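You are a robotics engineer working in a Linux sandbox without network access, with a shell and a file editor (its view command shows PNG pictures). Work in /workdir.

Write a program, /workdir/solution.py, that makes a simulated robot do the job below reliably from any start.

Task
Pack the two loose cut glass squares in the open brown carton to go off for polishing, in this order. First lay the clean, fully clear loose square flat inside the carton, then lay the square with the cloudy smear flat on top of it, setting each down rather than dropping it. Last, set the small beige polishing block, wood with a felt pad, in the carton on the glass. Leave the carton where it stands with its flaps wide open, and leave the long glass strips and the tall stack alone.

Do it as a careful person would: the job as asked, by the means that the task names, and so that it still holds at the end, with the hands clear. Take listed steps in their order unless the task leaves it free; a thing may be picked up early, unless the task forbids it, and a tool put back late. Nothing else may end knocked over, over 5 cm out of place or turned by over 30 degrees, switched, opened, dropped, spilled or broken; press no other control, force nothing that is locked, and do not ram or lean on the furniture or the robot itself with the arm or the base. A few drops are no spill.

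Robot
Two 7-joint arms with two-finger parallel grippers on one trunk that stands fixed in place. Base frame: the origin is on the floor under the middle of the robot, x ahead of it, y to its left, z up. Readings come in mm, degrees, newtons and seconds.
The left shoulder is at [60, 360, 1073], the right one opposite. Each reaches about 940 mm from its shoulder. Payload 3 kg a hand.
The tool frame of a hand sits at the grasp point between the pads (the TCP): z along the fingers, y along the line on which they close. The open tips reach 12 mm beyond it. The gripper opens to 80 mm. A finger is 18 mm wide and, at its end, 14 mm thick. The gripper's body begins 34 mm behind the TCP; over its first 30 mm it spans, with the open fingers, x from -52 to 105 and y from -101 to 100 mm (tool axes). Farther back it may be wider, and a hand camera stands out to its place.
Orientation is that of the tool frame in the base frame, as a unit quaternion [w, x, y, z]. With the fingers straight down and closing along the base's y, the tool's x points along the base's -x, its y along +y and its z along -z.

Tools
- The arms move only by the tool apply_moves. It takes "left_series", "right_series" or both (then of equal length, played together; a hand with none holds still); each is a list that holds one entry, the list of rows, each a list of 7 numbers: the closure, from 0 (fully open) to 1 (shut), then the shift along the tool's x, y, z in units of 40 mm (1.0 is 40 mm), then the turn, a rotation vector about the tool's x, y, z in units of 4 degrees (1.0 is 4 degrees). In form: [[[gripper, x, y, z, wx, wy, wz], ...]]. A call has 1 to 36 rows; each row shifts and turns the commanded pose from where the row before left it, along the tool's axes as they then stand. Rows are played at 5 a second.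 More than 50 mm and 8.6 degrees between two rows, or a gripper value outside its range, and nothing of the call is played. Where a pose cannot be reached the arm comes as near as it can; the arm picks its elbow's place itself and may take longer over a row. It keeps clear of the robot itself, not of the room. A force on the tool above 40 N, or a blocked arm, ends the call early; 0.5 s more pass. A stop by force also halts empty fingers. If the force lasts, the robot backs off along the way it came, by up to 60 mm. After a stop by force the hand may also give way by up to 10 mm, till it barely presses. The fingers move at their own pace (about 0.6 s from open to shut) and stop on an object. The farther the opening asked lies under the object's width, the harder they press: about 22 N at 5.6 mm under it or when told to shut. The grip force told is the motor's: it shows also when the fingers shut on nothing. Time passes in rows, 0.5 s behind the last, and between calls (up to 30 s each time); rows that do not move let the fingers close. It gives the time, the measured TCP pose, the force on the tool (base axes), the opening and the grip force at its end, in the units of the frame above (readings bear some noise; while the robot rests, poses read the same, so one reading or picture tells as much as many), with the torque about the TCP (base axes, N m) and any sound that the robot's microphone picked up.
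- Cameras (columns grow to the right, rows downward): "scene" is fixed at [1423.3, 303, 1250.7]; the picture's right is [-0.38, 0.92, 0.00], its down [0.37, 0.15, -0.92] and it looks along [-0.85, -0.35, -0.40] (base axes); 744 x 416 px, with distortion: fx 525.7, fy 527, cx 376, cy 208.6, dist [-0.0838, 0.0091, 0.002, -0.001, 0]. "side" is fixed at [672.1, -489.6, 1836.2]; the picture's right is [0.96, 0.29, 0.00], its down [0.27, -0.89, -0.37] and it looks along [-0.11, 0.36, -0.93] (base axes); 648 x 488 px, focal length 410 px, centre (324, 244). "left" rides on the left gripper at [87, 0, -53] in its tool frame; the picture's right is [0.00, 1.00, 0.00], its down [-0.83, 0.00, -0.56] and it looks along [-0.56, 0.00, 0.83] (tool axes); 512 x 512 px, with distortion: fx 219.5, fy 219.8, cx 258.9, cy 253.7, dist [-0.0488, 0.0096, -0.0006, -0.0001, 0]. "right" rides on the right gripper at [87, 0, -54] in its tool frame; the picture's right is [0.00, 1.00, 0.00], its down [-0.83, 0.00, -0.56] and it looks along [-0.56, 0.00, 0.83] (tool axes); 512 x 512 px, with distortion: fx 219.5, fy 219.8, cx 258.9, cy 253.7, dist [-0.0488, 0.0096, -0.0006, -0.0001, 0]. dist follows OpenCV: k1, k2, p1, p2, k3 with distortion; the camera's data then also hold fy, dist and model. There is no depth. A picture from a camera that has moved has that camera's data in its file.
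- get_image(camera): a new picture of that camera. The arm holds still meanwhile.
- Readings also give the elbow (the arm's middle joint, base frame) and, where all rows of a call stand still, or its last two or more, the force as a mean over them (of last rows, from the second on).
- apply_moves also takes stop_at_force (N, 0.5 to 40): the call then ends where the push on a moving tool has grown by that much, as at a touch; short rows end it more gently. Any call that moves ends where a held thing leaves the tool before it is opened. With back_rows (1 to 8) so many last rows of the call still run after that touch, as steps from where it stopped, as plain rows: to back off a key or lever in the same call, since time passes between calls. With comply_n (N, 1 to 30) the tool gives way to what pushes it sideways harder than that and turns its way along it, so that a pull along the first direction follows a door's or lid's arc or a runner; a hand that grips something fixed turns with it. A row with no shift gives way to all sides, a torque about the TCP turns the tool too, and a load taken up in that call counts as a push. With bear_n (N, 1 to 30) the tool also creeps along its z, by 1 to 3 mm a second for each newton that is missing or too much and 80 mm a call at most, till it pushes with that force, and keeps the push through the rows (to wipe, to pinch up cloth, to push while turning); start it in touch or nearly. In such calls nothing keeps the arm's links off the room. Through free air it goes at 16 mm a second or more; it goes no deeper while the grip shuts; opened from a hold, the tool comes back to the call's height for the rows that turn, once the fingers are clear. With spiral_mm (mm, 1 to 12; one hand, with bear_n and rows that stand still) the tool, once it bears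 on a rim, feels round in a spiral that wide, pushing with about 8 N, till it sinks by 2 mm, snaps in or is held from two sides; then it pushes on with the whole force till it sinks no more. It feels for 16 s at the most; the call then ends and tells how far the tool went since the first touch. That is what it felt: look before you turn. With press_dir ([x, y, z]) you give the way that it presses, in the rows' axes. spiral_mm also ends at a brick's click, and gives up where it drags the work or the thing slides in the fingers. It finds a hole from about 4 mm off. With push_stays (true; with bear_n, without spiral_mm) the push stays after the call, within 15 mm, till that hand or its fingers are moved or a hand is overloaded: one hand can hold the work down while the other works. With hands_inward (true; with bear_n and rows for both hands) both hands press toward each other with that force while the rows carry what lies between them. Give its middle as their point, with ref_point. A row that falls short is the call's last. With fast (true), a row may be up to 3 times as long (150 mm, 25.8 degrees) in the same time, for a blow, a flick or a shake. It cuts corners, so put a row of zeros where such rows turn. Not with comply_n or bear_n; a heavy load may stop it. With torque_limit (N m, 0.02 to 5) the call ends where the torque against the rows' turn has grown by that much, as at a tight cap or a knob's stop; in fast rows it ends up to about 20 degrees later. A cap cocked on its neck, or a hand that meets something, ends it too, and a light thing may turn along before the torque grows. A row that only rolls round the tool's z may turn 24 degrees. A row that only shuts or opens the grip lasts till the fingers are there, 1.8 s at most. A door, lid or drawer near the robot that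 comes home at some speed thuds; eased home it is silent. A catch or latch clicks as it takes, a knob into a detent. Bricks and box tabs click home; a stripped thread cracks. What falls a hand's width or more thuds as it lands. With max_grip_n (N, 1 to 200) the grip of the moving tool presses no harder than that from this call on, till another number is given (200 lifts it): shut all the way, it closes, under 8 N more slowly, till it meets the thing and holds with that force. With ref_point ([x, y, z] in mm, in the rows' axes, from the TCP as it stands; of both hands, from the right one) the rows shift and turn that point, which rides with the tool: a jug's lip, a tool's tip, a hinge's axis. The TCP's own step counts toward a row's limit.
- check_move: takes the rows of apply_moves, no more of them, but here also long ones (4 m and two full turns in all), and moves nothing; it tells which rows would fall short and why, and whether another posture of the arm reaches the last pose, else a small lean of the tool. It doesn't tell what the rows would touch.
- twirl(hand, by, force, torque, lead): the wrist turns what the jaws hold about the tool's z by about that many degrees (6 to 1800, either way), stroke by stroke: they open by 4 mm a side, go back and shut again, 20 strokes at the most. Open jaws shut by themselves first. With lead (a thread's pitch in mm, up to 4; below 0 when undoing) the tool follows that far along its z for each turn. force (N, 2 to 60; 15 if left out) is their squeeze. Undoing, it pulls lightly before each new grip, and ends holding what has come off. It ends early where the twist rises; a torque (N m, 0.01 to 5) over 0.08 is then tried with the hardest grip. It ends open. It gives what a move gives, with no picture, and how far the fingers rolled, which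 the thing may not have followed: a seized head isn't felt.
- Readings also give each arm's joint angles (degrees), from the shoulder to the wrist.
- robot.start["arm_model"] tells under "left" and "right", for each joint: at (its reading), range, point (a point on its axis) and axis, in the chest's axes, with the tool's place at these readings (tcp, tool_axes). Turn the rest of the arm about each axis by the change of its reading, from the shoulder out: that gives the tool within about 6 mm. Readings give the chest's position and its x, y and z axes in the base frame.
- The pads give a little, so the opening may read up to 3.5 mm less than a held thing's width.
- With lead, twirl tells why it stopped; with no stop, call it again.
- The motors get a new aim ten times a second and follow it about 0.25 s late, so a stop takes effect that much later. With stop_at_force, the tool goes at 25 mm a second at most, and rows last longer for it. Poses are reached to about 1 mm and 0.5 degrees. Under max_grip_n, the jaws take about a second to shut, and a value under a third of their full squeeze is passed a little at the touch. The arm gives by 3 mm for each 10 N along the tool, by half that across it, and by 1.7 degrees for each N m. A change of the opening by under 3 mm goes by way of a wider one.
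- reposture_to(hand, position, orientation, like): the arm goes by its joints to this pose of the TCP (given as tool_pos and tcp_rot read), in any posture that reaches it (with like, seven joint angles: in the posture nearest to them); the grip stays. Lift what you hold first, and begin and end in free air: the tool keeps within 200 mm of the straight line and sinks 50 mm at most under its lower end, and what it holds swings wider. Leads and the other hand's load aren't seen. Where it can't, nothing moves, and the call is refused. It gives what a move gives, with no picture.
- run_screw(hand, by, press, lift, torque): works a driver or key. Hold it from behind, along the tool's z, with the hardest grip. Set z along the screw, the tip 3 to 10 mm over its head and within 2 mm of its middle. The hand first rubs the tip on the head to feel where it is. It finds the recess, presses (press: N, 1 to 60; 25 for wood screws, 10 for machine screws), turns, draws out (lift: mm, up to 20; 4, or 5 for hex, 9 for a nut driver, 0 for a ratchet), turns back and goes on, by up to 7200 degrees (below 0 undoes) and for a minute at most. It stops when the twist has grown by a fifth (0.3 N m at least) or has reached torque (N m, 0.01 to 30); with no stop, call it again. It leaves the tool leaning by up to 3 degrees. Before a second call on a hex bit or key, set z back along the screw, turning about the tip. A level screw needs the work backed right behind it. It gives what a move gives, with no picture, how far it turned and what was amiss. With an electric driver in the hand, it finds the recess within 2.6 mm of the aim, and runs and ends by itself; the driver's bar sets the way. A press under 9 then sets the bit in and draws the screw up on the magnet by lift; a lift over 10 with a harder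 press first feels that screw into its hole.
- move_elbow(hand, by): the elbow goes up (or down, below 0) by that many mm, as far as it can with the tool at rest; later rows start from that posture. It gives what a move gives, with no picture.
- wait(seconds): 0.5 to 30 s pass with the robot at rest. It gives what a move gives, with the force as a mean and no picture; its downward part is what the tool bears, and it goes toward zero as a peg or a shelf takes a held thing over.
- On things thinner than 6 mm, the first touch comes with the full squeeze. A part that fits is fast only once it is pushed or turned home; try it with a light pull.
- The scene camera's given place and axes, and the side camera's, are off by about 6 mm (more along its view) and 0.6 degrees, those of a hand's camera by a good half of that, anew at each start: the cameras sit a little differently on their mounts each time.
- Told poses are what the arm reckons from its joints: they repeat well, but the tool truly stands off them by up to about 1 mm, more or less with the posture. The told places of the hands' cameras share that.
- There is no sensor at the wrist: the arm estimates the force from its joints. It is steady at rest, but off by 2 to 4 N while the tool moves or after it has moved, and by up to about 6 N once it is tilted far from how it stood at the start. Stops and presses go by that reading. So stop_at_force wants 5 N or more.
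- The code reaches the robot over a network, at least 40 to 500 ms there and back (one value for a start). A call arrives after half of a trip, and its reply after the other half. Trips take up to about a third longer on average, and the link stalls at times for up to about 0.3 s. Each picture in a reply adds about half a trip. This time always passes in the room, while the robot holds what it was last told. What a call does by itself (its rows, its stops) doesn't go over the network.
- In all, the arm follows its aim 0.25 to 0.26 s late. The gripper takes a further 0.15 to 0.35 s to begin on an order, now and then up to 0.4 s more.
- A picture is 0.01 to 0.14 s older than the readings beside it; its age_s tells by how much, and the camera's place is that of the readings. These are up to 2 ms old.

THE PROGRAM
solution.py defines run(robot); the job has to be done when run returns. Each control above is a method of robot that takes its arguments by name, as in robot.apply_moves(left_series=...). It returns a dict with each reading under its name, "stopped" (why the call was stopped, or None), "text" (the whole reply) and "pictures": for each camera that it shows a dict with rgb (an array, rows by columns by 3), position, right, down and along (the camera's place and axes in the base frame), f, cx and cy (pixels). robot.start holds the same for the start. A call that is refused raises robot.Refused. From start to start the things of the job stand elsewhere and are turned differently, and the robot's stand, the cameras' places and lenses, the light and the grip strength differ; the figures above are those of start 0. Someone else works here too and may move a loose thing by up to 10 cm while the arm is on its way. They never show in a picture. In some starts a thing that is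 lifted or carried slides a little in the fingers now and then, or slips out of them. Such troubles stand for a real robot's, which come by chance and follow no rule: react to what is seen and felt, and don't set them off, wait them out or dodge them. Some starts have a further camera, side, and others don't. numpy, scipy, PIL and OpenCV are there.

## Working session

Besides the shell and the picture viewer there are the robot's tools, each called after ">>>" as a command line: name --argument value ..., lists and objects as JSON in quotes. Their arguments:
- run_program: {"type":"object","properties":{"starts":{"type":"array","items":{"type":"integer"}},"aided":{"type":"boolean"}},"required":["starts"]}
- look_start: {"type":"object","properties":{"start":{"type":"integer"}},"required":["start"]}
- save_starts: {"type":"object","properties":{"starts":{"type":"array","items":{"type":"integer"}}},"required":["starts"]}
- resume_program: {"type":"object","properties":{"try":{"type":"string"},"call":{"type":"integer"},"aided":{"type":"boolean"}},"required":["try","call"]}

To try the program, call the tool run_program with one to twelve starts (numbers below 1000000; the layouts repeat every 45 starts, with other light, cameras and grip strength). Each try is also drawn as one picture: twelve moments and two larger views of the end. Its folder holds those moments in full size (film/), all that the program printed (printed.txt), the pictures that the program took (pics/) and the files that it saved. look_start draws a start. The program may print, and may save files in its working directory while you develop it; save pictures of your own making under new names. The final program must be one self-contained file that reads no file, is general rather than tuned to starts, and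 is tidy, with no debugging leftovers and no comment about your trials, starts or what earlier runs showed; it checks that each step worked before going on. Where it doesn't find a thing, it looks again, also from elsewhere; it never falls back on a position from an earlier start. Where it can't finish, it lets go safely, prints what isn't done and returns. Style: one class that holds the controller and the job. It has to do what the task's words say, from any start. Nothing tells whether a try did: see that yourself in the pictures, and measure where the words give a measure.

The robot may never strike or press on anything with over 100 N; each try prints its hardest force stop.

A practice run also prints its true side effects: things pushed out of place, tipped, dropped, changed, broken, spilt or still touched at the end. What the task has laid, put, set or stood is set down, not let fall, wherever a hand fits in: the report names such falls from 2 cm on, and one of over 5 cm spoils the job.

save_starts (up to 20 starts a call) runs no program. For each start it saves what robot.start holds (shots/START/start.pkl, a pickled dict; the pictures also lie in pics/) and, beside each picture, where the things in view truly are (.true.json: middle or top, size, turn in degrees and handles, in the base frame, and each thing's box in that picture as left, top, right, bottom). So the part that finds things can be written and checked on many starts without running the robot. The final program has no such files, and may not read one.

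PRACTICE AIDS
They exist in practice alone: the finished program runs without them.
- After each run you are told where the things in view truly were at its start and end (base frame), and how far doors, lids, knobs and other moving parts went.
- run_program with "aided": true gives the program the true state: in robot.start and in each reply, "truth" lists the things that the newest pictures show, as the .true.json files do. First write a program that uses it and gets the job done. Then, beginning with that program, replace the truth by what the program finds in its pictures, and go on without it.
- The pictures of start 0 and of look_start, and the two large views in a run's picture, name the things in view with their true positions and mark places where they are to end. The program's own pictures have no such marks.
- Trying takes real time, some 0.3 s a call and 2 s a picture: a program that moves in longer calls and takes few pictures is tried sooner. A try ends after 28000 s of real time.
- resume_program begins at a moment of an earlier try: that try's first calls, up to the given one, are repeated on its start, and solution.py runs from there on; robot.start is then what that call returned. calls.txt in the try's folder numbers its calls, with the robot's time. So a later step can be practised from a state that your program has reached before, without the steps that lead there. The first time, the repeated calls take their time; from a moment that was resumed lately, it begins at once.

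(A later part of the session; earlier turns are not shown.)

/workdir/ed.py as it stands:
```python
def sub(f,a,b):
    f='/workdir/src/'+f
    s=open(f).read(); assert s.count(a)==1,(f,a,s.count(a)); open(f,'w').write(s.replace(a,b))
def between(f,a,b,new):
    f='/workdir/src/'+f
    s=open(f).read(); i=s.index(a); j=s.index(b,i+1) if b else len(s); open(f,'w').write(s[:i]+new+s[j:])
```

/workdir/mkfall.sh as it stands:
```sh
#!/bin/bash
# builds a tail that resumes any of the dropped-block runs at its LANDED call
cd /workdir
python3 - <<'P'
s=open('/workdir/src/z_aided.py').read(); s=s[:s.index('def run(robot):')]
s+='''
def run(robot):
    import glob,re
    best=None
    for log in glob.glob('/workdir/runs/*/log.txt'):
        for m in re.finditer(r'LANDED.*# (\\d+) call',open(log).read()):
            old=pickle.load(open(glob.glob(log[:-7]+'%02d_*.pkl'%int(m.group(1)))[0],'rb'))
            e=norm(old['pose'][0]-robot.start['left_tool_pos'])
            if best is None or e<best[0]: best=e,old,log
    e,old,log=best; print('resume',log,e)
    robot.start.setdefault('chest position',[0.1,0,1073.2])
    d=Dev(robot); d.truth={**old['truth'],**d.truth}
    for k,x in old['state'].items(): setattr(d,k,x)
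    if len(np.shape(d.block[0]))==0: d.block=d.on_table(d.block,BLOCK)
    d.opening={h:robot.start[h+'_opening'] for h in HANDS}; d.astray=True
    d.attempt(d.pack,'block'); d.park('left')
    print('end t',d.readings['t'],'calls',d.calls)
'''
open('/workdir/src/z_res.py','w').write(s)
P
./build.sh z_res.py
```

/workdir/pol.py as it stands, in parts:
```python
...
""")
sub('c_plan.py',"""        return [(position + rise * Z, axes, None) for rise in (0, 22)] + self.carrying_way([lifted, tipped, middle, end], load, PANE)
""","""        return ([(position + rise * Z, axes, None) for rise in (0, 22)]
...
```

>>> resume_program --try "047_start203" --call 123 --aided true

```text
start 203: the program crashed; ended at 356 s after 17 calls; force stops 0; side effects: wiper pad tipped; wiper pad is still touched; wiper pad was dropped, not set down; felt polishing block was let fall 15 cm into its place; picture: runs/049_start203/film.png
truly, at the start (base frame, mm): single glass square middle [611.0, -194.0, 802.0], turned 144.0 degrees; small carton top [897.0, 127.0, 804.0], turned -6.0 degrees; smeared glass square middle [653.0, -417.0, 802.0], turned -48.0 degrees; felt polishing block middle [867.0, 435.0, 815.0], turned -30.0 degrees; first square of the single glass strip middle [602.0, -47.0, 802.0], turned -91.0 degrees; second square of the single glass strip middle [711.0, -49.0, 802.0], turned -91.0 degrees; third square of the single glass strip middle [820.0, -51.0, 802.0], turned -91.0 degrees; first square of the left glass strip middle [856.0, -388.0, 802.0], turned -90.0 degrees; carton front flap middle [887.0, 31.0, 886.0], turned to 150.0 degrees (shut 0.0, open 150.0)
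truly, at the end (base frame, mm): single glass square middle [913.0, 125.0, 806.0], turned 174.0 degrees; small carton top [898.0, 127.0, 804.0], turned -6.0 degrees; smeared glass square middle [914.0, 125.0, 811.0], turned -6.0 degrees; felt polishing block middle [750.0, 254.0, 815.0], turned 64.0 degrees; carton back flap middle [908.0, 223.0, 886.0], turned to 150.0 degrees (shut 0.0, open 150.0); small carton middle [898.0, 127.0, 835.0], turned -6.0 degrees; carton front flap middle [888.0, 31.0, 886.0], turned to 150.0 degrees (shut 0.0, open 150.0); second square of the single glass strip middle [711.0, -49.0, 802.0], turned -91.0 degrees; third square of the single glass strip middle [820.0, -51.0, 802.0], turned -91.0 degrees; first square of the single glass strip middle [602.0, -47.0, 802.0], turned -91.0 degrees; fourth square of the single glass strip middle [929.0, -52.0, 802.0], turned -91.0 degrees; fifth square of the single glass strip middle [1038.0, -54.0, 802.0], turned -91.0 degrees; stacked glass square middle [967.0, 615.0, 826.0], turned -88.0 degrees; stacked glass square middle [967.0, 616.0, 836.0], turned -87.0 degrees; stacked glass square middle [969.0, 616.0, 817.0], turned -87.0 degrees; stacked glass square middle [969.0, 616.0, 812.0], turned -88.0 degrees
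truly, parts that move: carton front flap turns from 0 (shut) to 150 (open) degrees: 150 at the start, 150 to 150 on the way, 150 at the end; carton back flap turns from 0 (shut) to 150 (open) degrees: 150 at the start, 150 to 150 on the way, 150 at the end
Traceback (most recent call last):
  File "solution.py", line 1410, in run
    d.attempt(d.pack,'block'); d.park('left')
    ~~~~~~~~~^^^^^^^^^^^^^^^^
  File "solution.py", line 1282, in attempt
    return action(*arguments, **options)
  File "solution.py", line 1290, in pack
    self.attempt(self.pack_block if name == 'block' else self.pack_square, name)
    ~~~~~~~~~~~~^^^^^^^^^^^^^^^^^^^^^^^^^^^^^^^^^^^^^^^^^^^^^^^^^^^^^^^^^^^^^^^^
  File "solution.py", line 1282, in attempt
    return action(*arguments, **options)
  File "solution.py", line 1378, in pack_block
    def pack_block(s,n): s.cur='block'; return super().pack_block(n)
                                               ~~~~~~~~~~~~~~~~~~^^^
  File "solution.py", line 1239, in pack_block
    self.way_back = way = self.block_carry(plan, lift)
                          ~~~~~~~~~~~~~~~~^^^^^^^^^^^^
  File "solution.py", line 492, in block_carry
    return ([(*pose, None) for pose in zip(*lift)] + self.carrying_way(stations, load, self.block_opening(0))
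                                                     ~~~~~~~~~~~~~~~~~^^^^^^^^^^^^^^^^^^^^^^^^^^^^^^^^^^^^^^^
  File "solution.py", line 464, in carrying_way
    room = clearance(positions, choices, hand_boxes(opening) + [load], self.obstacles(with_block=opening == PANE))
                                                                       ~~~~~~~~~~~~~~^^^^^^^^^^^^^^^^^^^^^^^^^^^^
  File "solution.py", line 318, in obstacles
    return [table] + self.carton_boxes(self.carton) + self.fixtures + [self.block] * with_block
                                                                      ~~~~~~~~~~~~~^~~~~~~~~~~~
TypeError: can't multiply sequence by non-int of type 'numpy.bool'
```

```bash
cd /workdir && python3 - <<'E'
from ed import sub
sub('c_plan.py',"self.fixtures + [self.block] * with_block","self.fixtures + ([self.block] if with_block else [])")
E
./mkfall.sh; cat runs/049_start203/log.txt
```

```text
resume /workdir/runs/047_start203/log.txt 0.28284271247464315
fallen 0.443 [750.8 254.2 814.9] tilt 179 (array([-0.2,  1.2, -0.1]), 180, [800.0, 830.0]) 14s # 6
setting 2.4 False [  9.9   8.   46.7   8.    0.  284.8 -90.    0.    0.    0. ]
setting 3.4 True [ 19.5   8.   50.    8.   -0.  258.3 -90.    0.    0.   -0. ]
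   fit block block_in 0.00 [ -167.  -1036.5    27.9] # 7
pack_   t 354 inhand [ 6.2  1.2 19. ] yaw 64.0 tilt 180 [800.0, 830.0] carton [-0.4  0.  -0.3] op 66.9 st 592
pack_   t 356 inhand [ 6.5 -0.2 19.5] yaw 64.0 tilt 180 [800.0, 830.0] carton [-0.4  0.  -0.3] op 55.0 st 592
```

>>> resume_program --try "047_start203" --call 123 --aided true

```text
start 203: the program ran to its end; ended at 583 s after 87 calls; force stops 0; side effects: none; picture: runs/050_start203/film.png
truly, at the start (base frame, mm): single glass square middle [611.0, -194.0, 802.0], turned 144.0 degrees; small carton top [897.0, 127.0, 804.0], turned -6.0 degrees; smeared glass square middle [653.0, -417.0, 802.0], turned -48.0 degrees; felt polishing block middle [867.0, 435.0, 815.0], turned -30.0 degrees; first square of the single glass strip middle [602.0, -47.0, 802.0], turned -91.0 degrees; second square of the single glass strip middle [711.0, -49.0, 802.0], turned -91.0 degrees; third square of the single glass strip middle [820.0, -51.0, 802.0], turned -91.0 degrees; first square of the left glass strip middle [856.0, -388.0, 802.0], turned -90.0 degrees; carton front flap middle [887.0, 31.0, 886.0], turned to 150.0 degrees (shut 0.0, open 150.0)
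truly, at the end (base frame, mm): single glass square middle [913.0, 125.0, 806.0], turned 174.0 degrees; small carton top [898.0, 127.0, 804.0], turned -6.0 degrees; smeared glass square middle [914.0, 125.0, 811.0], turned -6.0 degrees; felt polishing block middle [882.0, 128.0, 829.0], turned -61.0 degrees; first square of the single glass strip middle [602.0, -47.0, 802.0], turned -91.0 degrees; second square of the single glass strip middle [711.0, -49.0, 802.0], turned -91.0 degrees
truly, parts that move: carton front flap turns from 0 (shut) to 150 (open) degrees: 150 at the start, 150 to 150 on the way, 150 at the end; carton back flap turns from 0 (shut) to 150 (open) degrees: 150 at the start, 150 to 150 on the way, 150 at the end
```

```bash
cd /workdir && cat runs/050_start203/log.txt | cut -c1-170
```

```text
resume /workdir/runs/047_start203/log.txt 0.3741657386773273
fallen 0.445 [750.9 253.9 814.9] tilt 179 (array([-0.1,  0.9, -0.1]), 180, [800.0, 830.0]) 14s # 6
setting 2.4 False [  9.9   8.   46.7   8.    0.  284.8 -90.    0.    0.    0. ]
setting 3.4 True [ 19.4   8.   50.    8.    0.  269.5 -90.    0.    0.   -0. ]
   fit block block_in 0.00 [ -167.  -1036.5    27.9] # 7
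pack_   t 354 inhand [ 6.7  0.8 18.7] yaw 64.0 tilt 180 [800.0, 830.0] carton [-0.4  0.  -0.3] op 66.9 st 593
pack_   t 356 inhand [ 6.9 -0.4 18.7] yaw 64.0 tilt 180 [800.0, 830.0] carton [-0.4  0.  -0.3] op 55.0 st 593
pack_   t 362 inhand [ 7.4 -0.4 18.3] yaw 53.0 tilt 91 [880.0, 971.0] carton [-0.4  0.  -0.3] op 55.0 st 520
pack_   t 365 inhand [ 6.9 -0.6 18.1] yaw 83.0 tilt 91 [804.0, 895.0] carton [-0.4  0.  -0.3] op 55.0 st 520
pack_ T t 368 inhand [ 6.9  0.5 18.9] yaw 86.0 tilt 91 [800.0, 891.0] carton [-0.4  0.  -0.3] op 55.0 st 521
pack_   t 370 inhand [ 7.7  0.5 18.2] yaw 89.0 tilt 90 [800.0, 890.0] carton [-0.4  0.  -0.3] op 64.0 st 521
pack_   t 372 inhand [58.8  2.  79.7] yaw 89.0 tilt 90 [800.0, 890.0] carton [-0.4  0.  -0.3] op 64.0 st 520
   fit carton carton_in 0.36 [-0.3 -0.2  0.4] # 8
PACKED block False [90, [800.0, 890.0]]
   fit carton carton_in 0.32 [-0.1  0.1  0.3] # 9
PACKED block False [90, [800.0, 890.0]]
fallen 0.353 [648.8 351.3 844.4] tilt 90 (array([-0.2,  0.3, -0.6]), 90, [800.0, 890.0]) 13s # 15
setting 2.1 False [ -9.4  10.2 -37.5   8.   -0.  277.1  90.    0.    0.   -0. ]
setting 4.8 True [ -9.4   8.  -37.5   8.   -0.  263.7  90.    0.   -0.    0. ]
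   fit block block_in 0.27 [ 38.9 185.6 -15.7] # 16
pack_   t 439 inhand [14.8 -0.5 33.9] yaw 89.0 tilt 90 [800.0, 890.0] carton [ 0.1 -0.1 -0.3] op 66.9 st 518
pack_   t 441 inhand [14.8 -0.3 34. ] yaw -71.0 tilt 90 [800.0, 890.0] carton [ 0.1 -0.1 -0.3] op 54.7 st 518
pack_   t 451 inhand [15.2 -0.5 34.1] yaw 83.0 tilt 1 [881.0, 911.0] carton [ 0.1 -0.1 -0.3] op 54.7 st 515
pack_   t 455 inhand [15.4 -0.1 34.5] yaw 83.0 tilt 1 [805.0, 835.0] carton [ 0.1 -0.1 -0.3] op 54.7 st 524
pack_ T t 457 inhand [15.3  0.4 34.4] yaw 83.0 tilt 0 [800.0, 830.0] carton [ 0.1 -0.1 -0.3] op 54.7 st 525
pack_   t 459 inhand [15.6  0.2 34.3] yaw 83.0 tilt 0 [800.0, 830.0] carton [ 0.1 -0.1 -0.3] op 63.7 st 525
pack_   t 461 inhand [-47.2   1.1  84.3] yaw 83.0 tilt 0 [800.0, 830.0] carton [ 0.1 -0.1 -0.3] op 63.7 st 514
withd   t 462 inhand [-47.6   1.2 114.3] yaw 83.0 tilt 0 [800.0, 830.0] carton [ 0.1 -0.1 -0.3] op 63.7 st 521
withd   t 465 inhand [-110.     1.7  183. ] yaw 83.0 tilt 0 [800.0, 830.0] carton [ 0.1 -0.1 -0.3] op 63.7 st 530
   fit carton carton_in 0.35 [-0.6 -0.4  0.3] # 17
PACKED block False [0, [800.0, 830.0]]
   fit carton carton_in 0.32 [-0.3 -0.5  0.4] # 18
PACKED block False [0, [800.0, 830.0]]
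fallen 0.402 [647.7 349.6 814.4] tilt 0 (array([-0.3, -0.4, -0.6]), 0, [800.0, 830.0]) 15s # 24
   fit block block_in 0.48 [ 0.5 -0.3  0.3] # 25
setting 19.9 False [-23.8   8.   13.6 -15.6  -2.  124.8  18.6  -1.5   0.7   0.5]
setting 19.9 True [-23.8   8.   13.6 -15.6  -2.  124.8  18.6  -1.5   0.7   0.5]
   fit block block_in 0.36 [-1.  -1.8  0.1] # 26
pack_   t 541 inhand [-24.5  -1.8   1.1] yaw 83.0 tilt 0 [800.0, 830.0] carton [ 0.3  0.5 -0.4] op 79.7 st 502
pack_   t 543 inhand [-25.   -0.3   0.9] yaw 82.0 tilt 0 [800.0, 830.0] carton [ 0.3  0.5 -0.4] op 55.0 st 501
pack_   t 554 inhand [-25.1  -0.9   0.9] yaw -62.0 tilt 19 [893.0, 952.0] carton [ 0.3  0.5 -0.4] op 55.0 st 713
pack_   t 558 inhand [-25.1  -0.5   1.4] yaw -62.0 tilt 19 [819.0, 878.0] carton [ 0.3  0.5 -0.4] op 55.0 st 714
pack_ T t 560 inhand [-24.5  -0.2   0.7] yaw -61.0 tilt 19 [813.0, 872.0] carton [ 0.3  0.5 -0.4] op 54.7 st 715
pack_   t 562 inhand [-32.7  -0.4  12.1] yaw -61.0 tilt 0 [814.0, 844.0] carton [ 0.3  0.5 -0.4] op 63.7 st 714
pack_   t 564 inhand [-76.1   0.9  79. ] yaw -61.0 tilt 0 [814.0, 844.0] carton [ 0.3  0.5 -0.4] op 63.7 st 713
   fit carton carton_in 0.35 [-0.3 -0.2  0.3] # 27
PACKED block True [0, [814.0, 844.0]]
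end t 582.9 calls 87
```

>>> resume_program --try "047_start146" --call 117 --aided true

```text
start 146: the program ran to its end; ended at 838 s after 158 calls; force stops 0; side effects: none; picture: runs/051_start146/film.png
truly, at the start (base frame, mm): single glass square middle [761.0, -111.0, 802.0], turned 14.0 degrees; small carton top [931.0, 441.0, 804.0], turned 136.0 degrees; smeared glass square middle [631.0, -364.0, 802.0], turned -79.0 degrees; felt polishing block middle [716.0, 541.0, 815.0], turned 12.0 degrees; first square of the left glass strip middle [806.0, -288.0, 802.0], turned -90.0 degrees; first square of the middle glass strip middle [806.0, -398.0, 802.0], turned -90.0 degrees; first square of the single glass strip middle [553.0, 53.0, 802.0], turned -91.0 degrees; second square of the single glass strip middle [661.0, 51.0, 802.0], turned -91.0 degrees; second square of the left glass strip middle [915.0, -288.0, 802.0], turned -90.0 degrees; third square of the single glass strip middle [770.0, 49.0, 802.0], turned -91.0 degrees
truly, at the end (base frame, mm): single glass square middle [945.0, 427.0, 806.0], turned -42.0 degrees; small carton top [933.0, 436.0, 804.0], turned 138.0 degrees; smeared glass square middle [944.0, 426.0, 811.0], turned -132.0 degrees; felt polishing block middle [922.0, 444.0, 829.0], turned 22.0 degrees; first square of the single glass strip middle [553.0, 53.0, 802.0], turned -91.0 degrees; second square of the single glass strip middle [661.0, 51.0, 802.0], turned -91.0 degrees; first square of the right glass strip middle [807.0, -508.0, 802.0], turned -90.0 degrees; third square of the single glass strip middle [770.0, 49.0, 802.0], turned -91.0 degrees; first square of the middle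 glass strip middle [806.0, -398.0, 802.0], turned -90.0 degrees
truly, parts that move: carton back flap turns from 0 (shut) to 150 (open) degrees: 150 at the start, 150 to 150 on the way, 150 at the end; carton front flap turns from 0 (shut) to 150 (open) degrees: 150 at the start, 150 to 150 on the way, 150 at the end
A step failed: the block is not between the fingers.
A step failed: the left arm was stopped in row 7 (left hand): the held thing left the tool; the commanded pose is now the measured one.
```

>>> resume_program --try "047_start202" --call 123 --aided true

```text
start 202: the program ran to its end; ended at 535 s after 84 calls; force stops 0; side effects: none; picture: runs/052_start202/film.png
truly, at the start (base frame, mm): single glass square middle [800.0, -144.0, 802.0], turned -29.0 degrees; small carton top [674.0, 172.0, 804.0], turned 28.0 degrees; smeared glass square middle [617.0, -409.0, 802.0], turned -28.0 degrees; felt polishing block middle [757.0, 332.0, 815.0], turned 0.0 degrees; carton back flap middle [628.0, 257.0, 886.0], turned to 150.0 degrees (shut 0.0, open 150.0); small carton middle [674.0, 172.0, 835.0], turned 28.0 degrees; carton front flap middle [720.0, 87.0, 886.0], turned to 150.0 degrees (shut 0.0, open 150.0); first square of the single glass strip middle [602.0, 3.0, 802.0], turned -91.0 degrees; second square of the single glass strip middle [711.0, 1.0, 802.0], turned -91.0 degrees
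truly, at the end (base frame, mm): single glass square middle [690.0, 178.0, 806.0], turned 28.0 degrees; small carton top [675.0, 173.0, 804.0], turned 28.0 degrees; smeared glass square middle [688.0, 180.0, 811.0], turned 28.0 degrees; felt polishing block middle [686.0, 168.0, 829.0], turned 116.0 degrees; carton back flap middle [630.0, 258.0, 886.0], turned to 150.0 degrees (shut 0.0, open 150.0); small carton middle [675.0, 173.0, 835.0], turned 28.0 degrees; carton front flap middle [721.0, 88.0, 886.0], turned to 150.0 degrees (shut 0.0, open 150.0); first square of the single glass strip middle [602.0, 3.0, 802.0], turned -91.0 degrees; second square of the single glass strip middle [711.0, 1.0, 802.0], turned -91.0 degrees
truly, parts that move: carton back flap turns from 0 (shut) to 150 (open) degrees: 150 at the start, 150 to 150 on the way, 150 at the end; carton front flap turns from 0 (shut) to 150 (open) degrees: 150 at the start, 150 to 150 on the way, 150 at the end
A step failed: the left arm was stopped in row 17 (left hand): the held thing left the tool; the commanded pose is now the measured one.
```

>>> resume_program --try "047_start205" --call 117 --aided true

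```text
start 205: the program ran to its end; ended at 703 s after 110 calls; force stops 0; side effects: none; picture: runs/053_start205/film.png
truly, at the start (base frame, mm): single glass square middle [498.0, -273.0, 802.0], turned -173.0 degrees; small carton top [622.0, 236.0, 804.0], turned 110.0 degrees; smeared glass square middle [587.0, -542.0, 802.0], turned 113.0 degrees; felt polishing block middle [865.0, 532.0, 815.0], turned -134.0 degrees; carton back flap middle [531.0, 204.0, 886.0], turned to 150.0 degrees (shut 0.0, open 150.0); carton front flap middle [713.0, 268.0, 886.0], turned to 150.0 degrees (shut 0.0, open 150.0); small carton middle [622.0, 236.0, 835.0], turned 110.0 degrees; first square of the single glass strip middle [502.0, 3.0, 802.0], turned -91.0 degrees; second square of the single glass strip middle [611.0, 1.0, 802.0], turned -91.0 degrees; first square of the left glass strip middle [756.0, -338.0, 802.0], turned -90.0 degrees; third square of the single glass strip middle [720.0, -1.0, 802.0], turned -91.0 degrees; first square of the middle glass strip middle [756.0, -448.0, 802.0], turned -90.0 degrees; fourth square of the single glass strip middle [829.0, -2.0, 802.0], turned -91.0 degrees
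truly, at the end (base frame, mm): single glass square middle [614.0, 251.0, 806.0], turned -71.0 degrees; small carton top [621.0, 237.0, 804.0], turned 109.0 degrees; smeared glass square middle [617.0, 252.0, 811.0], turned -161.0 degrees; felt polishing block middle [619.0, 242.0, 829.0], turned -160.0 degrees; carton back flap middle [530.0, 205.0, 886.0], turned to 150.0 degrees (shut 0.0, open 150.0); small carton middle [621.0, 237.0, 835.0], turned 109.0 degrees; carton front flap middle [712.0, 269.0, 886.0], turned to 150.0 degrees (shut 0.0, open 150.0); first square of the single glass strip middle [502.0, 3.0, 802.0], turned -91.0 degrees; second square of the single glass strip middle [611.0, 1.0, 802.0], turned -91.0 degrees; first square of the right glass strip middle [757.0, -558.0, 802.0], turned -90.0 degrees; first square of the middle glass strip middle [756.0, -448.0, 802.0], turned -90.0 degrees; third square of the single glass strip middle [720.0, -1.0, 802.0], turned -91.0 degrees; first square of the left glass strip middle [756.0, -338.0, 802.0], turned -90.0 degrees; first square of the short glass strip middle [774.0, -701.0, 802.0], turned -91.0 degrees
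truly, parts that move: carton back flap turns from 0 (shut) to 150 (open) degrees: 150 at the start, 150 to 150 on the way, 150 at the end; carton front flap turns from 0 (shut) to 150 (open) degrees: 150 at the start, 150 to 150 on the way, 150 at the end
```

>>> resume_program --try "047_start208" --call 143 --aided true

```text
start 208: the program ran to its end; ended at 623 s after 92 calls; force stops 0; side effects: none; picture: runs/054_start208/film.png
truly, at the start (base frame, mm): single glass square middle [574.0, -168.0, 802.0], turned -143.0 degrees; small carton top [884.0, 208.0, 804.0], turned -51.0 degrees; smeared glass square middle [665.0, -370.0, 802.0], turned 23.0 degrees; felt polishing block middle [827.0, 604.0, 815.0], turned -9.0 degrees; first square of the left glass strip middle [806.0, -288.0, 802.0], turned -90.0 degrees; carton front flap middle [809.0, 147.0, 886.0], turned to 150.0 degrees (shut 0.0, open 150.0); first square of the middle glass strip middle [806.0, -398.0, 802.0], turned -90.0 degrees; first square of the single glass strip middle [553.0, 53.0, 802.0], turned -91.0 degrees; second square of the left glass strip middle [915.0, -288.0, 802.0], turned -90.0 degrees; second square of the single glass strip middle [661.0, 51.0, 802.0], turned -91.0 degrees; first square of the right glass strip middle [807.0, -508.0, 802.0], turned -90.0 degrees; small carton middle [884.0, 208.0, 835.0], turned -51.0 degrees; second square of the middle glass strip middle [915.0, -397.0, 802.0], turned -90.0 degrees; third square of the single glass strip middle [770.0, 49.0, 802.0], turned -91.0 degrees; carton back flap middle [959.0, 268.0, 886.0], turned to 150.0 degrees (shut 0.0, open 150.0)
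truly, at the end (base frame, mm): single glass square middle [895.0, 194.0, 806.0], turned -140.0 degrees; small carton top [885.0, 205.0, 804.0], turned -50.0 degrees; smeared glass square middle [896.0, 193.0, 811.0], turned -50.0 degrees; felt polishing block middle [885.0, 208.0, 829.0], turned -155.0 degrees; first square of the single glass strip middle [553.0, 53.0, 802.0], turned -91.0 degrees; second square of the single glass strip middle [661.0, 51.0, 802.0], turned -91.0 degrees; carton front flap middle [811.0, 144.0, 886.0], turned to 150.0 degrees (shut 0.0, open 150.0); first square of the right glass strip middle [807.0, -508.0, 802.0], turned -90.0 degrees; third square of the single glass strip middle [770.0, 49.0, 802.0], turned -91.0 degrees; first square of the middle glass strip middle [806.0, -398.0, 802.0], turned -90.0 degrees
truly, parts that move: carton front flap turns from 0 (shut) to 150 (open) degrees: 150 at the start, 150 to 150 on the way, 150 at the end; carton back flap turns from 0 (shut) to 150 (open) degrees: 150 at the start, 150 to 150 on the way, 150 at the end
```

>>> resume_program --try "047_start209" --call 118 --aided true

```text
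start 209: the program ran to its end; ended at 395 s after 32 calls; force stops 0; side effects: wiper pad was dropped, not set down; felt polishing block was let fall 8 cm into its place; picture: runs/055_start209/film.png
truly, at the start (base frame, mm): single glass square middle [741.0, -160.0, 802.0], turned -36.0 degrees; small carton top [689.0, 197.0, 804.0], turned -144.0 degrees; smeared glass square middle [516.0, -492.0, 802.0], turned -143.0 degrees; felt polishing block middle [804.0, 393.0, 815.0], turned 84.0 degrees; carton front flap middle [633.0, 275.0, 886.0], turned to 150.0 degrees (shut 0.0, open 150.0); first square of the left glass strip middle [756.0, -338.0, 802.0], turned -90.0 degrees; carton back flap middle [746.0, 119.0, 886.0], turned to 150.0 degrees (shut 0.0, open 150.0); small carton middle [689.0, 197.0, 835.0], turned -144.0 degrees; second square of the single glass strip middle [611.0, 1.0, 802.0], turned -91.0 degrees; first square of the single glass strip middle [502.0, 3.0, 802.0], turned -91.0 degrees; first square of the middle glass strip middle [756.0, -448.0, 802.0], turned -90.0 degrees; third square of the single glass strip middle [720.0, -1.0, 802.0], turned -91.0 degrees; second square of the left glass strip middle [865.0, -338.0, 802.0], turned -90.0 degrees; second square of the middle glass strip middle [865.0, -447.0, 802.0], turned -90.0 degrees; fourth square of the single glass strip middle [829.0, -2.0, 802.0], turned -91.0 degrees; first square of the right glass strip middle [757.0, -558.0, 802.0], turned -90.0 degrees
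truly, at the end (base frame, mm): single glass square middle [703.0, 205.0, 806.0], turned 36.0 degrees; small carton top [690.0, 197.0, 804.0], turned -144.0 degrees; smeared glass square middle [704.0, 205.0, 811.0], turned -144.0 degrees; felt polishing block middle [698.0, 198.0, 829.0], turned 123.0 degrees; carton front flap middle [633.0, 275.0, 886.0], turned to 150.0 degrees (shut 0.0, open 150.0); small carton middle [690.0, 197.0, 835.0], turned -144.0 degrees; carton back flap middle [746.0, 119.0, 886.0], turned to 150.0 degrees (shut 0.0, open 150.0); first square of the single glass strip middle [502.0, 3.0, 802.0], turned -91.0 degrees; second square of the single glass strip middle [611.0, 1.0, 802.0], turned -91.0 degrees; first square of the right glass strip middle [757.0, -558.0, 802.0], turned -90.0 degrees; first square of the middle glass strip middle [756.0, -448.0, 802.0], turned -90.0 degrees; third square of the single glass strip middle [720.0, -1.0, 802.0], turned -91.0 degrees; first square of the left glass strip middle [756.0, -338.0, 802.0], turned -90.0 degrees; first square of the short glass strip middle [774.0, -701.0, 802.0], turned -91.0 degrees
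truly, parts that move: carton front flap turns from 0 (shut) to 150 (open) degrees: 150 at the start, 150 to 150 on the way, 150 at the end; carton back flap turns from 0 (shut) to 150 (open) degrees: 150 at the start, 150 to 150 on the way, 150 at the end
```

>>> resume_program --try "047_start204" --call 109 --aided true

```text
start 204: the program ran to its end; ended at 1416 s after 266 calls; force stops 0; side effects: wiper pad was dropped, not set down; felt polishing block was let fall 9 cm into its place; picture: runs/056_start204/film.png
truly, at the start (base frame, mm): single glass square middle [626.0, -222.0, 802.0], turned 178.0 degrees; small carton top [786.0, 133.0, 804.0], turned 20.0 degrees; smeared glass square middle [621.0, -564.0, 802.0], turned 0.0 degrees; felt polishing block middle [891.0, 331.0, 815.0], turned 19.0 degrees; carton back flap middle [753.0, 223.0, 886.0], turned to 150.0 degrees (shut 0.0, open 150.0); first square of the single glass strip middle [552.0, -47.0, 802.0], turned -91.0 degrees; first square of the left glass strip middle [806.0, -388.0, 802.0], turned -90.0 degrees; small carton middle [786.0, 133.0, 835.0], turned 20.0 degrees; carton front flap middle [819.0, 42.0, 886.0], turned to 150.0 degrees (shut 0.0, open 150.0); second square of the single glass strip middle [661.0, -49.0, 802.0], turned -91.0 degrees; first square of the middle glass strip middle [806.0, -498.0, 802.0], turned -90.0 degrees; third square of the single glass strip middle [770.0, -51.0, 802.0], turned -91.0 degrees; second square of the left glass strip middle [915.0, -388.0, 802.0], turned -90.0 degrees
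truly, at the end (base frame, mm): single glass square middle [792.0, 146.0, 806.0], turned -161.0 degrees; small carton top [776.0, 144.0, 804.0], turned 19.0 degrees; smeared glass square middle [793.0, 144.0, 811.0], turned 19.0 degrees; felt polishing block middle [781.0, 143.0, 829.0], turned 108.0 degrees; carton back flap middle [744.0, 235.0, 886.0], turned to 150.0 degrees (shut 0.0, open 150.0); first square of the single glass strip middle [552.0, -47.0, 802.0], turned -91.0 degrees; small carton middle [776.0, 144.0, 835.0], turned 19.0 degrees; carton front flap middle [807.0, 53.0, 886.0], turned to 150.0 degrees (shut 0.0, open 150.0); second square of the single glass strip middle [661.0, -49.0, 802.0], turned -91.0 degrees; first square of the middle glass strip middle [806.0, -498.0, 802.0], turned -90.0 degrees; first square of the right glass strip middle [807.0, -608.0, 802.0], turned -90.0 degrees; first square of the left glass strip middle [806.0, -388.0, 802.0], turned -90.0 degrees
truly, parts that move: carton back flap turns from 0 (shut) to 150 (open) degrees: 150 at the start, 150 to 150 on the way, 150 at the end; carton front flap turns from 0 (shut) to 150 (open) degrees: 150 at the start, 150 to 150 on the way, 150 at the end
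A step failed: apply_moves was refused: -0.0012499999999999734 is not a number from 0 to 1.
A step failed: the block could not be reached.
```

```bash
cd /workdir; for r in 055_start209 056_start204; do echo == $r; grep -v "fit carton\|withd" runs/$r/log.txt | cut -c1-150 | head -70; done; echo == 146; grep -v "fit carton\|withd\|PACKED" runs/051_start146/log.txt | cut -c1-150 | head -24
```

```text
== 055_start209
resume /workdir/runs/047_start209/log.txt 0.31622776601680197
fallen 0.038 [575.5 141.  815.1] tilt 179 (array([-122.5,  -51. ,  -13.9]), 0, [814.0, 844.0]) 17s # 6
fallen 0.364 [699.5 191.6 833.4] tilt 5 (array([ 1.5, -0.4,  4.4]), 0, [814.0, 844.0]) 18s # 9
setting 5.6 False [ 18.3   8.    8.4   5.6   0.4 273.1  -4.3  -0.   -4.8  -2.5]
setting 6.2 True [ 13.1   7.    8.2   6.2  -5.9 268.4  -4.    0.1  -1.3  -5.1]
   fit block block_in 0.00 [-213.  -975.5  -34.1] # 10
pack_   t 371 inhand [13.  -0.8 14.3] yaw 126.0 tilt 0 [814.0, 844.0] carton [0.3 0.1 0.3] op 66.9 st 588
pack_   t 373 inhand [13.7 -0.2 14.5] yaw 126.0 tilt 0 [814.0, 844.0] carton [0.3 0.1 0.3] op 54.7 st 588
pack_   t 375 inhand [14.1 -0.  14. ] yaw 123.0 tilt 2 [891.0, 925.0] carton [0.3 0.1 0.3] op 54.7 st 596
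pack_   t 379 inhand [14.1  0.2 14.7] yaw 123.0 tilt 2 [816.0, 848.0] carton [0.3 0.1 0.3] op 54.7 st 591
pack_ T t 381 inhand [13.7  0.3 15.1] yaw 123.0 tilt 1 [814.0, 845.0] carton [0.3 0.1 0.3] op 54.7 st 593
pack_   t 383 inhand [13.1  0.4 15.1] yaw 123.0 tilt 0 [814.0, 844.0] carton [0.3 0.1 0.3] op 63.7 st 591
pack_   t 386 inhand [12.   4.5 92.6] yaw 123.0 tilt 0 [814.0, 844.0] carton [0.3 0.1 0.3] op 63.7 st 594
PACKED block True [0, [814.0, 844.0]]
end t 394.5 calls 32
== 056_start204
resume /workdir/runs/047_start204/log.txt 0.4358898943542056
   SHORT overlook left [ 736.   197.  1146.9] [ 785.5  137.4 1036.4] [9.0, 44.5, 13.8, 58.3, -9.7, 78.3, 40.3]
A step failed: apply_moves was refused: -0.0012499999999999734 is not a number from 0 to 1.
PACKED block False [45, [814.0, 899.0]]
PACKED block False [45, [814.0, 899.0]]
fallen -0.006 [811.4 684.6 832.2] tilt 158 (array([ 52.4, 531.6, -23.8]), 45, [814.0, 899.0]) 17s # 8
fallen 0.302 [759.  154.1 857. ] tilt 44 (array([-0. ,  1.1,  1. ]), 45, [814.0, 899.0]) 15s # 11
setting 5.8 False [ 11.9   8.    9.4   1.4  -4.2 266.8  -5.    0.   -3.2   2.1]
setting 19.0 True [-15.4   8.  -10.5   6.1  -2.3 306.5  14.1   0.2   3.8   5.1]
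block slide [763.1 146.3 885.  819.6 130.6 885.  751.4 139.9 885. ] 10.0
   touch z 895.4 [-0.3, -1.9, 2.3]
   fit block block_in 0.00 [-224.  -935.5  -18.1] # 12
   drag z 892.8 [0.5, -2.1, 2.7]
fallen -0.008 [811.  682.9 831.8] tilt 159 (array([ 63. , 526.9, -25.2]), 48, [814.0, 901.0]) 17s # 18
fallen 0.296 [747.6 157.2 857.8] tilt 49 (array([-0.4,  1.2,  0.8]), 48, [814.0, 901.0]) 17s # 21
setting 5.8 False [ 11.9   8.    9.4   1.4  -4.2 266.8  -5.    0.   -3.2   2.1]
setting 19.7 True [-31.9   5.1 -17.1   8.   -0.1 359.9  17.   -0.    0.5  -1.2]
block slide [756.3 147.  885.9 760.9 122.  885.9 749.7 140.2 885.9] 10.0
   touch z 898.0 [0.4, -1.6, 1.9]
   fit block block_in 0.00 [-214.  -939.5  -17.1] # 22
   drag z 894.4 [1.6, -2.0, 0.5]
fallen -0.019 [821.5 701.4 821.5] tilt 172 (array([ 75.5, 542.4, -36.5]), 50, [814.0, 903.0]) 16s # 28
fallen 0.302 [746.1 160.3 858.2] tilt 51 (array([0.1, 1.3, 0.2]), 50, [814.0, 903.0]) 17s # 31
setting 5.8 False [ 11.9   8.    9.4   1.4  -4.2 266.8  -5.    0.   -3.2   2.1]
setting 18.5 True [-31.9   7.3 -18.9   7.4   0.  360.2  18.9  -0.    0.    0.7]
block slide [750.1 146.1 885.5 797.8 138.1 885.5 739.7 140.5 885.5] 10.0
   touch z 887.8 [-0.1, -0.1, 0.6]
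   fit block block_in 0.00 [-212.  -942.5  -17.1] # 32
   drag z 884.6 [0.8, -2.1, 0.2]
fallen 0.002 [812.1 681.3 831.9] tilt 159 (array([ 65.1, 521.3, -26.1]), 51, [814.0, 903.0]) 18s # 38
fallen 0.299 [747.2 161.  858.7] tilt 51 (array([0.2, 1. , 0.7]), 51, [814.0, 903.0]) 16s # 41
setting 5.8 False [ 11.9   8.    9.4   1.4  -4.2 266.8  -5.    0.   -3.2   2.1]
setting 18.4 True [-31.9   7.3 -18.9   7.7  -0.2 359.6  18.9  -0.   -1.1   0.9]
block slide [748.7 154.4 886.3 581.8  91.3 886.3 582.   92.1 886.3] 10.0
   touch z 896.0 [0.3, -0.6, 1.1]
   fit block block_in 0.00 [-213.  -941.5  -17.1] # 42
   drag z 892.1 [-0.1, -0.7, -0.1]
fallen 0.220 [726.9 156.1 857. ] tilt 45 (array([ 0.9,  0.1, -0. ]), 46, [813.0, 900.0]) 17s # 48
fallen 0.118 [816.5 120.7 833.5] tilt 6 (array([ 90.5, -35.3, -23.5]), 46, [813.0, 900.0]) 16s # 51
setting 5.8 False [ 11.9   8.    9.4   1.4  -4.2 266.8  -5.    0.   -3.2   2.1]
setting 40.5 True [ -0.1   8.   -2.8  -1.3 -10.7 270.    7.7   0.   -2.2  -0.2]
block slide [723.3 160.6 901.5 783.2 178.9 901.5 583.2 113.5 901.5] 10.0
   touch z 906.3 [0.3, -0.6, -0.6]
   fit block block_in 0.25 [-49.7  44.7  -4.1] # 52
   drag z 902.7 [0.4, -0.5, -1.2]
A step failed: the block could not be reached.
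PACKED block True [0, [814.0, 844.0]]
fallen -0.002 [811.2 683.5 833. ] tilt 158 (array([ 69.2, 540.5,   4. ]), 0, [814.0, 844.0]) 18s # 63
fallen 0.347 [741.1 146.5 835.4] tilt 9 (array([-0.9,  3.5,  6.4]), 0, [814.0, 844.0]) 17s # 66
setting 5.5 False [ 13.6   8.    8.7   6.8  -5.1 270.1  -4.6  -0.   -2.1  -2.3]
setting 42.7 True [ 31.9   8.1   6.4   7.8   9.5 269.6  -3.7   0.    0.7   1.5]
block slide [736.8 139.1 862.9 759.  141.2 862.9 759.4 140.5 862.9] 10.0
fallen -0.010 [813.3 688.3 829.7] tilt 161 (array([ 71.3, 545.3,   0.7]), 0, [814.0, 844.0]) 17s # 72
fallen 0.351 [741.7 146.  829.1] tilt 0 (array([-0.3,  3. ,  0.1]), 0, [814.0, 844.0]) 17s # 75
setting 5.5 False [ 13.6   8.    8.7   6.8  -5.1 270.1  -4.6  -0.   -2.1  -2.3]
setting 38.7 True [ 23.1   8.    7.3   2.3   2.7 270.   -3.8   0.    0.2  -3.3]
block slide [739.1 152.2 857.6 758.6 150.1 857.6 759.6 148.3 857.6] 10.0
   touch z 857.9 [0.3, -0.7, 0.8]
   fit block block_in 0.00 [-208.  -926.5  -19.1] # 76
   drag z 857.7 [-3.6, 1.4, 6.9]
fallen -0.016 [814.9 691.8 831.4] tilt 160 (array([ 52.9, 551.8,   2.4]), 0, [814.0, 844.0]) 17s # 82
fallen 0.331 [762.4 141.6 829.1] tilt 0 (array([0.4, 1.6, 0.1]), 0, [814.0, 844.0]) 17s # 85
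setting 5.5 False [ 13.6   8.    8.7   6.8  -5.1 270.1  -4.6  -0.   -2.1  -2.3]
setting 18.4 True [ 18.8   6.5   5.9   4.7  -2.  270.2  -2.7  -0.   -0.8  -0.9]
block slide [768.1 134.  857.5 768.1 133.8 857.5 768.4 133.9 857.5] 10.0
   touch z 857.3 [0.2, -0.6, 0.1]
   fit block block_in 0.00 [-228.  -923.5  -19.1] # 86
   drag z 857.1 [-1.8, 0.6, 5.7]
fallen -0.016 [820.  701.3 830.1] tilt 162 (array([ 58. , 561.3,   1.1]), 0, [814.0, 844.0]) 17s # 92
   SHORT find_fallen_block left [ 771.6  146.  1036.7] [ 771.6  145.7 1040. ] [30.3, 40.8, -21.4, 65.5, 14.5, 76.2, 53.6]
== 146
resume /workdir/runs/047_start146/log.txt 0.28284271247464315
fallen 0.256 [823.3 497.  846.7] tilt 44 (array([ 0.3,  1. , -1.3]), 45, [800.0, 895.0]) 16s # 6
setting 16.3 False [-18.9   8.1  11.1 -12.1  -0.4 242.7  16.6   0.1   0.4   2.5]
setting 16.1 True [-17.4   8.1  10.3 -11.2  -2.1 244.6  16.8   0.1  -1.5   2.4]
   fit block block_in 0.12 [-6.4  1.1 43.8] # 7
pack_   t 363 inhand [-28.2  22.9  12.4] yaw -66.0 tilt 90 [800.0, 855.0] carton [ 1.   0.7 -0.7] op 67.0 st 642
pack_   t 366 inhand [-32.4   6.6  15.8] yaw -70.0 tilt 90 [800.0, 855.0] carton [ 1.  -1.3  0.3] op 30.3 st 642
A step failed: the block is not between the fingers.
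put_b   t 367 inhand [-31.6   5.2  15.3] yaw -71.0 tilt 92 [829.0, 886.0] carton [ 2.  -1.3  0.3] op 30.3 st 640
put_b   t 371 inhand [-32.4   5.7  15.1] yaw -71.0 tilt 92 [800.0, 857.0] carton [ 2.  -2.3  0.3] op 30.3 st 642
put_b   t 373 inhand [-32.7   4.9  15.9] yaw -71.0 tilt 90 [800.0, 855.0] carton [ 2.  -2.3  0.3] op 52.2 st 642
fallen 0.291 [823.4 498.1 827.8] tilt 91 (array([-0.6,  1.1,  0.8]), 90, [800.0, 855.0]) 17s # 15
setting 2.4 False [  9.9   8.   46.7   8.   -0.  275.5 -90.    0.    0.   -0. ]
setting 9.5 True [  9.9   8.   46.7   8.   -0.  281.3 -90.    0.   -0.    0. ]
block slide [823.  497.5 867.3 815.8 499.6 867.3 809.1 501.6 867.3] 10.0
   touch z 866.6 [2.6, -0.8, 2.0]
   fit block block_in 0.24 [ 20.9  37.  -37.7] # 16
   drag z 866.7 [5.4, -2.2, 4.2]
fallen 0.284 [814.4 501.4 827. ] tilt 90 (array([-0.6,  0.4,  0. ]), 90, [800.0, 855.0]) 16s # 22
setting 2.4 False [  9.9   8.   46.7   8.   -0.  275.5 -90.    0.    0.   -0. ]
setting 3.2 True [  9.9   8.   46.7   8.   -0.  257.1 -90.    0.   -0.   -0. ]
   fit block block_in 0.19 [ 8.8 -1.9  0.9] # 23
pack_   t 528 inhand [-7.7 -0.3 21.2] yaw -71.0 tilt 90 [800.0, 855.0] carton [ 1.  -0.1 -0.7] op 42.0 st 676
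pack_   t 530 inhand [-6.9 -0.2 20.7] yaw -71.0 tilt 90 [800.0, 855.0] carton [ 1.  -0.1 -0.7] op 29.8 st 676
```

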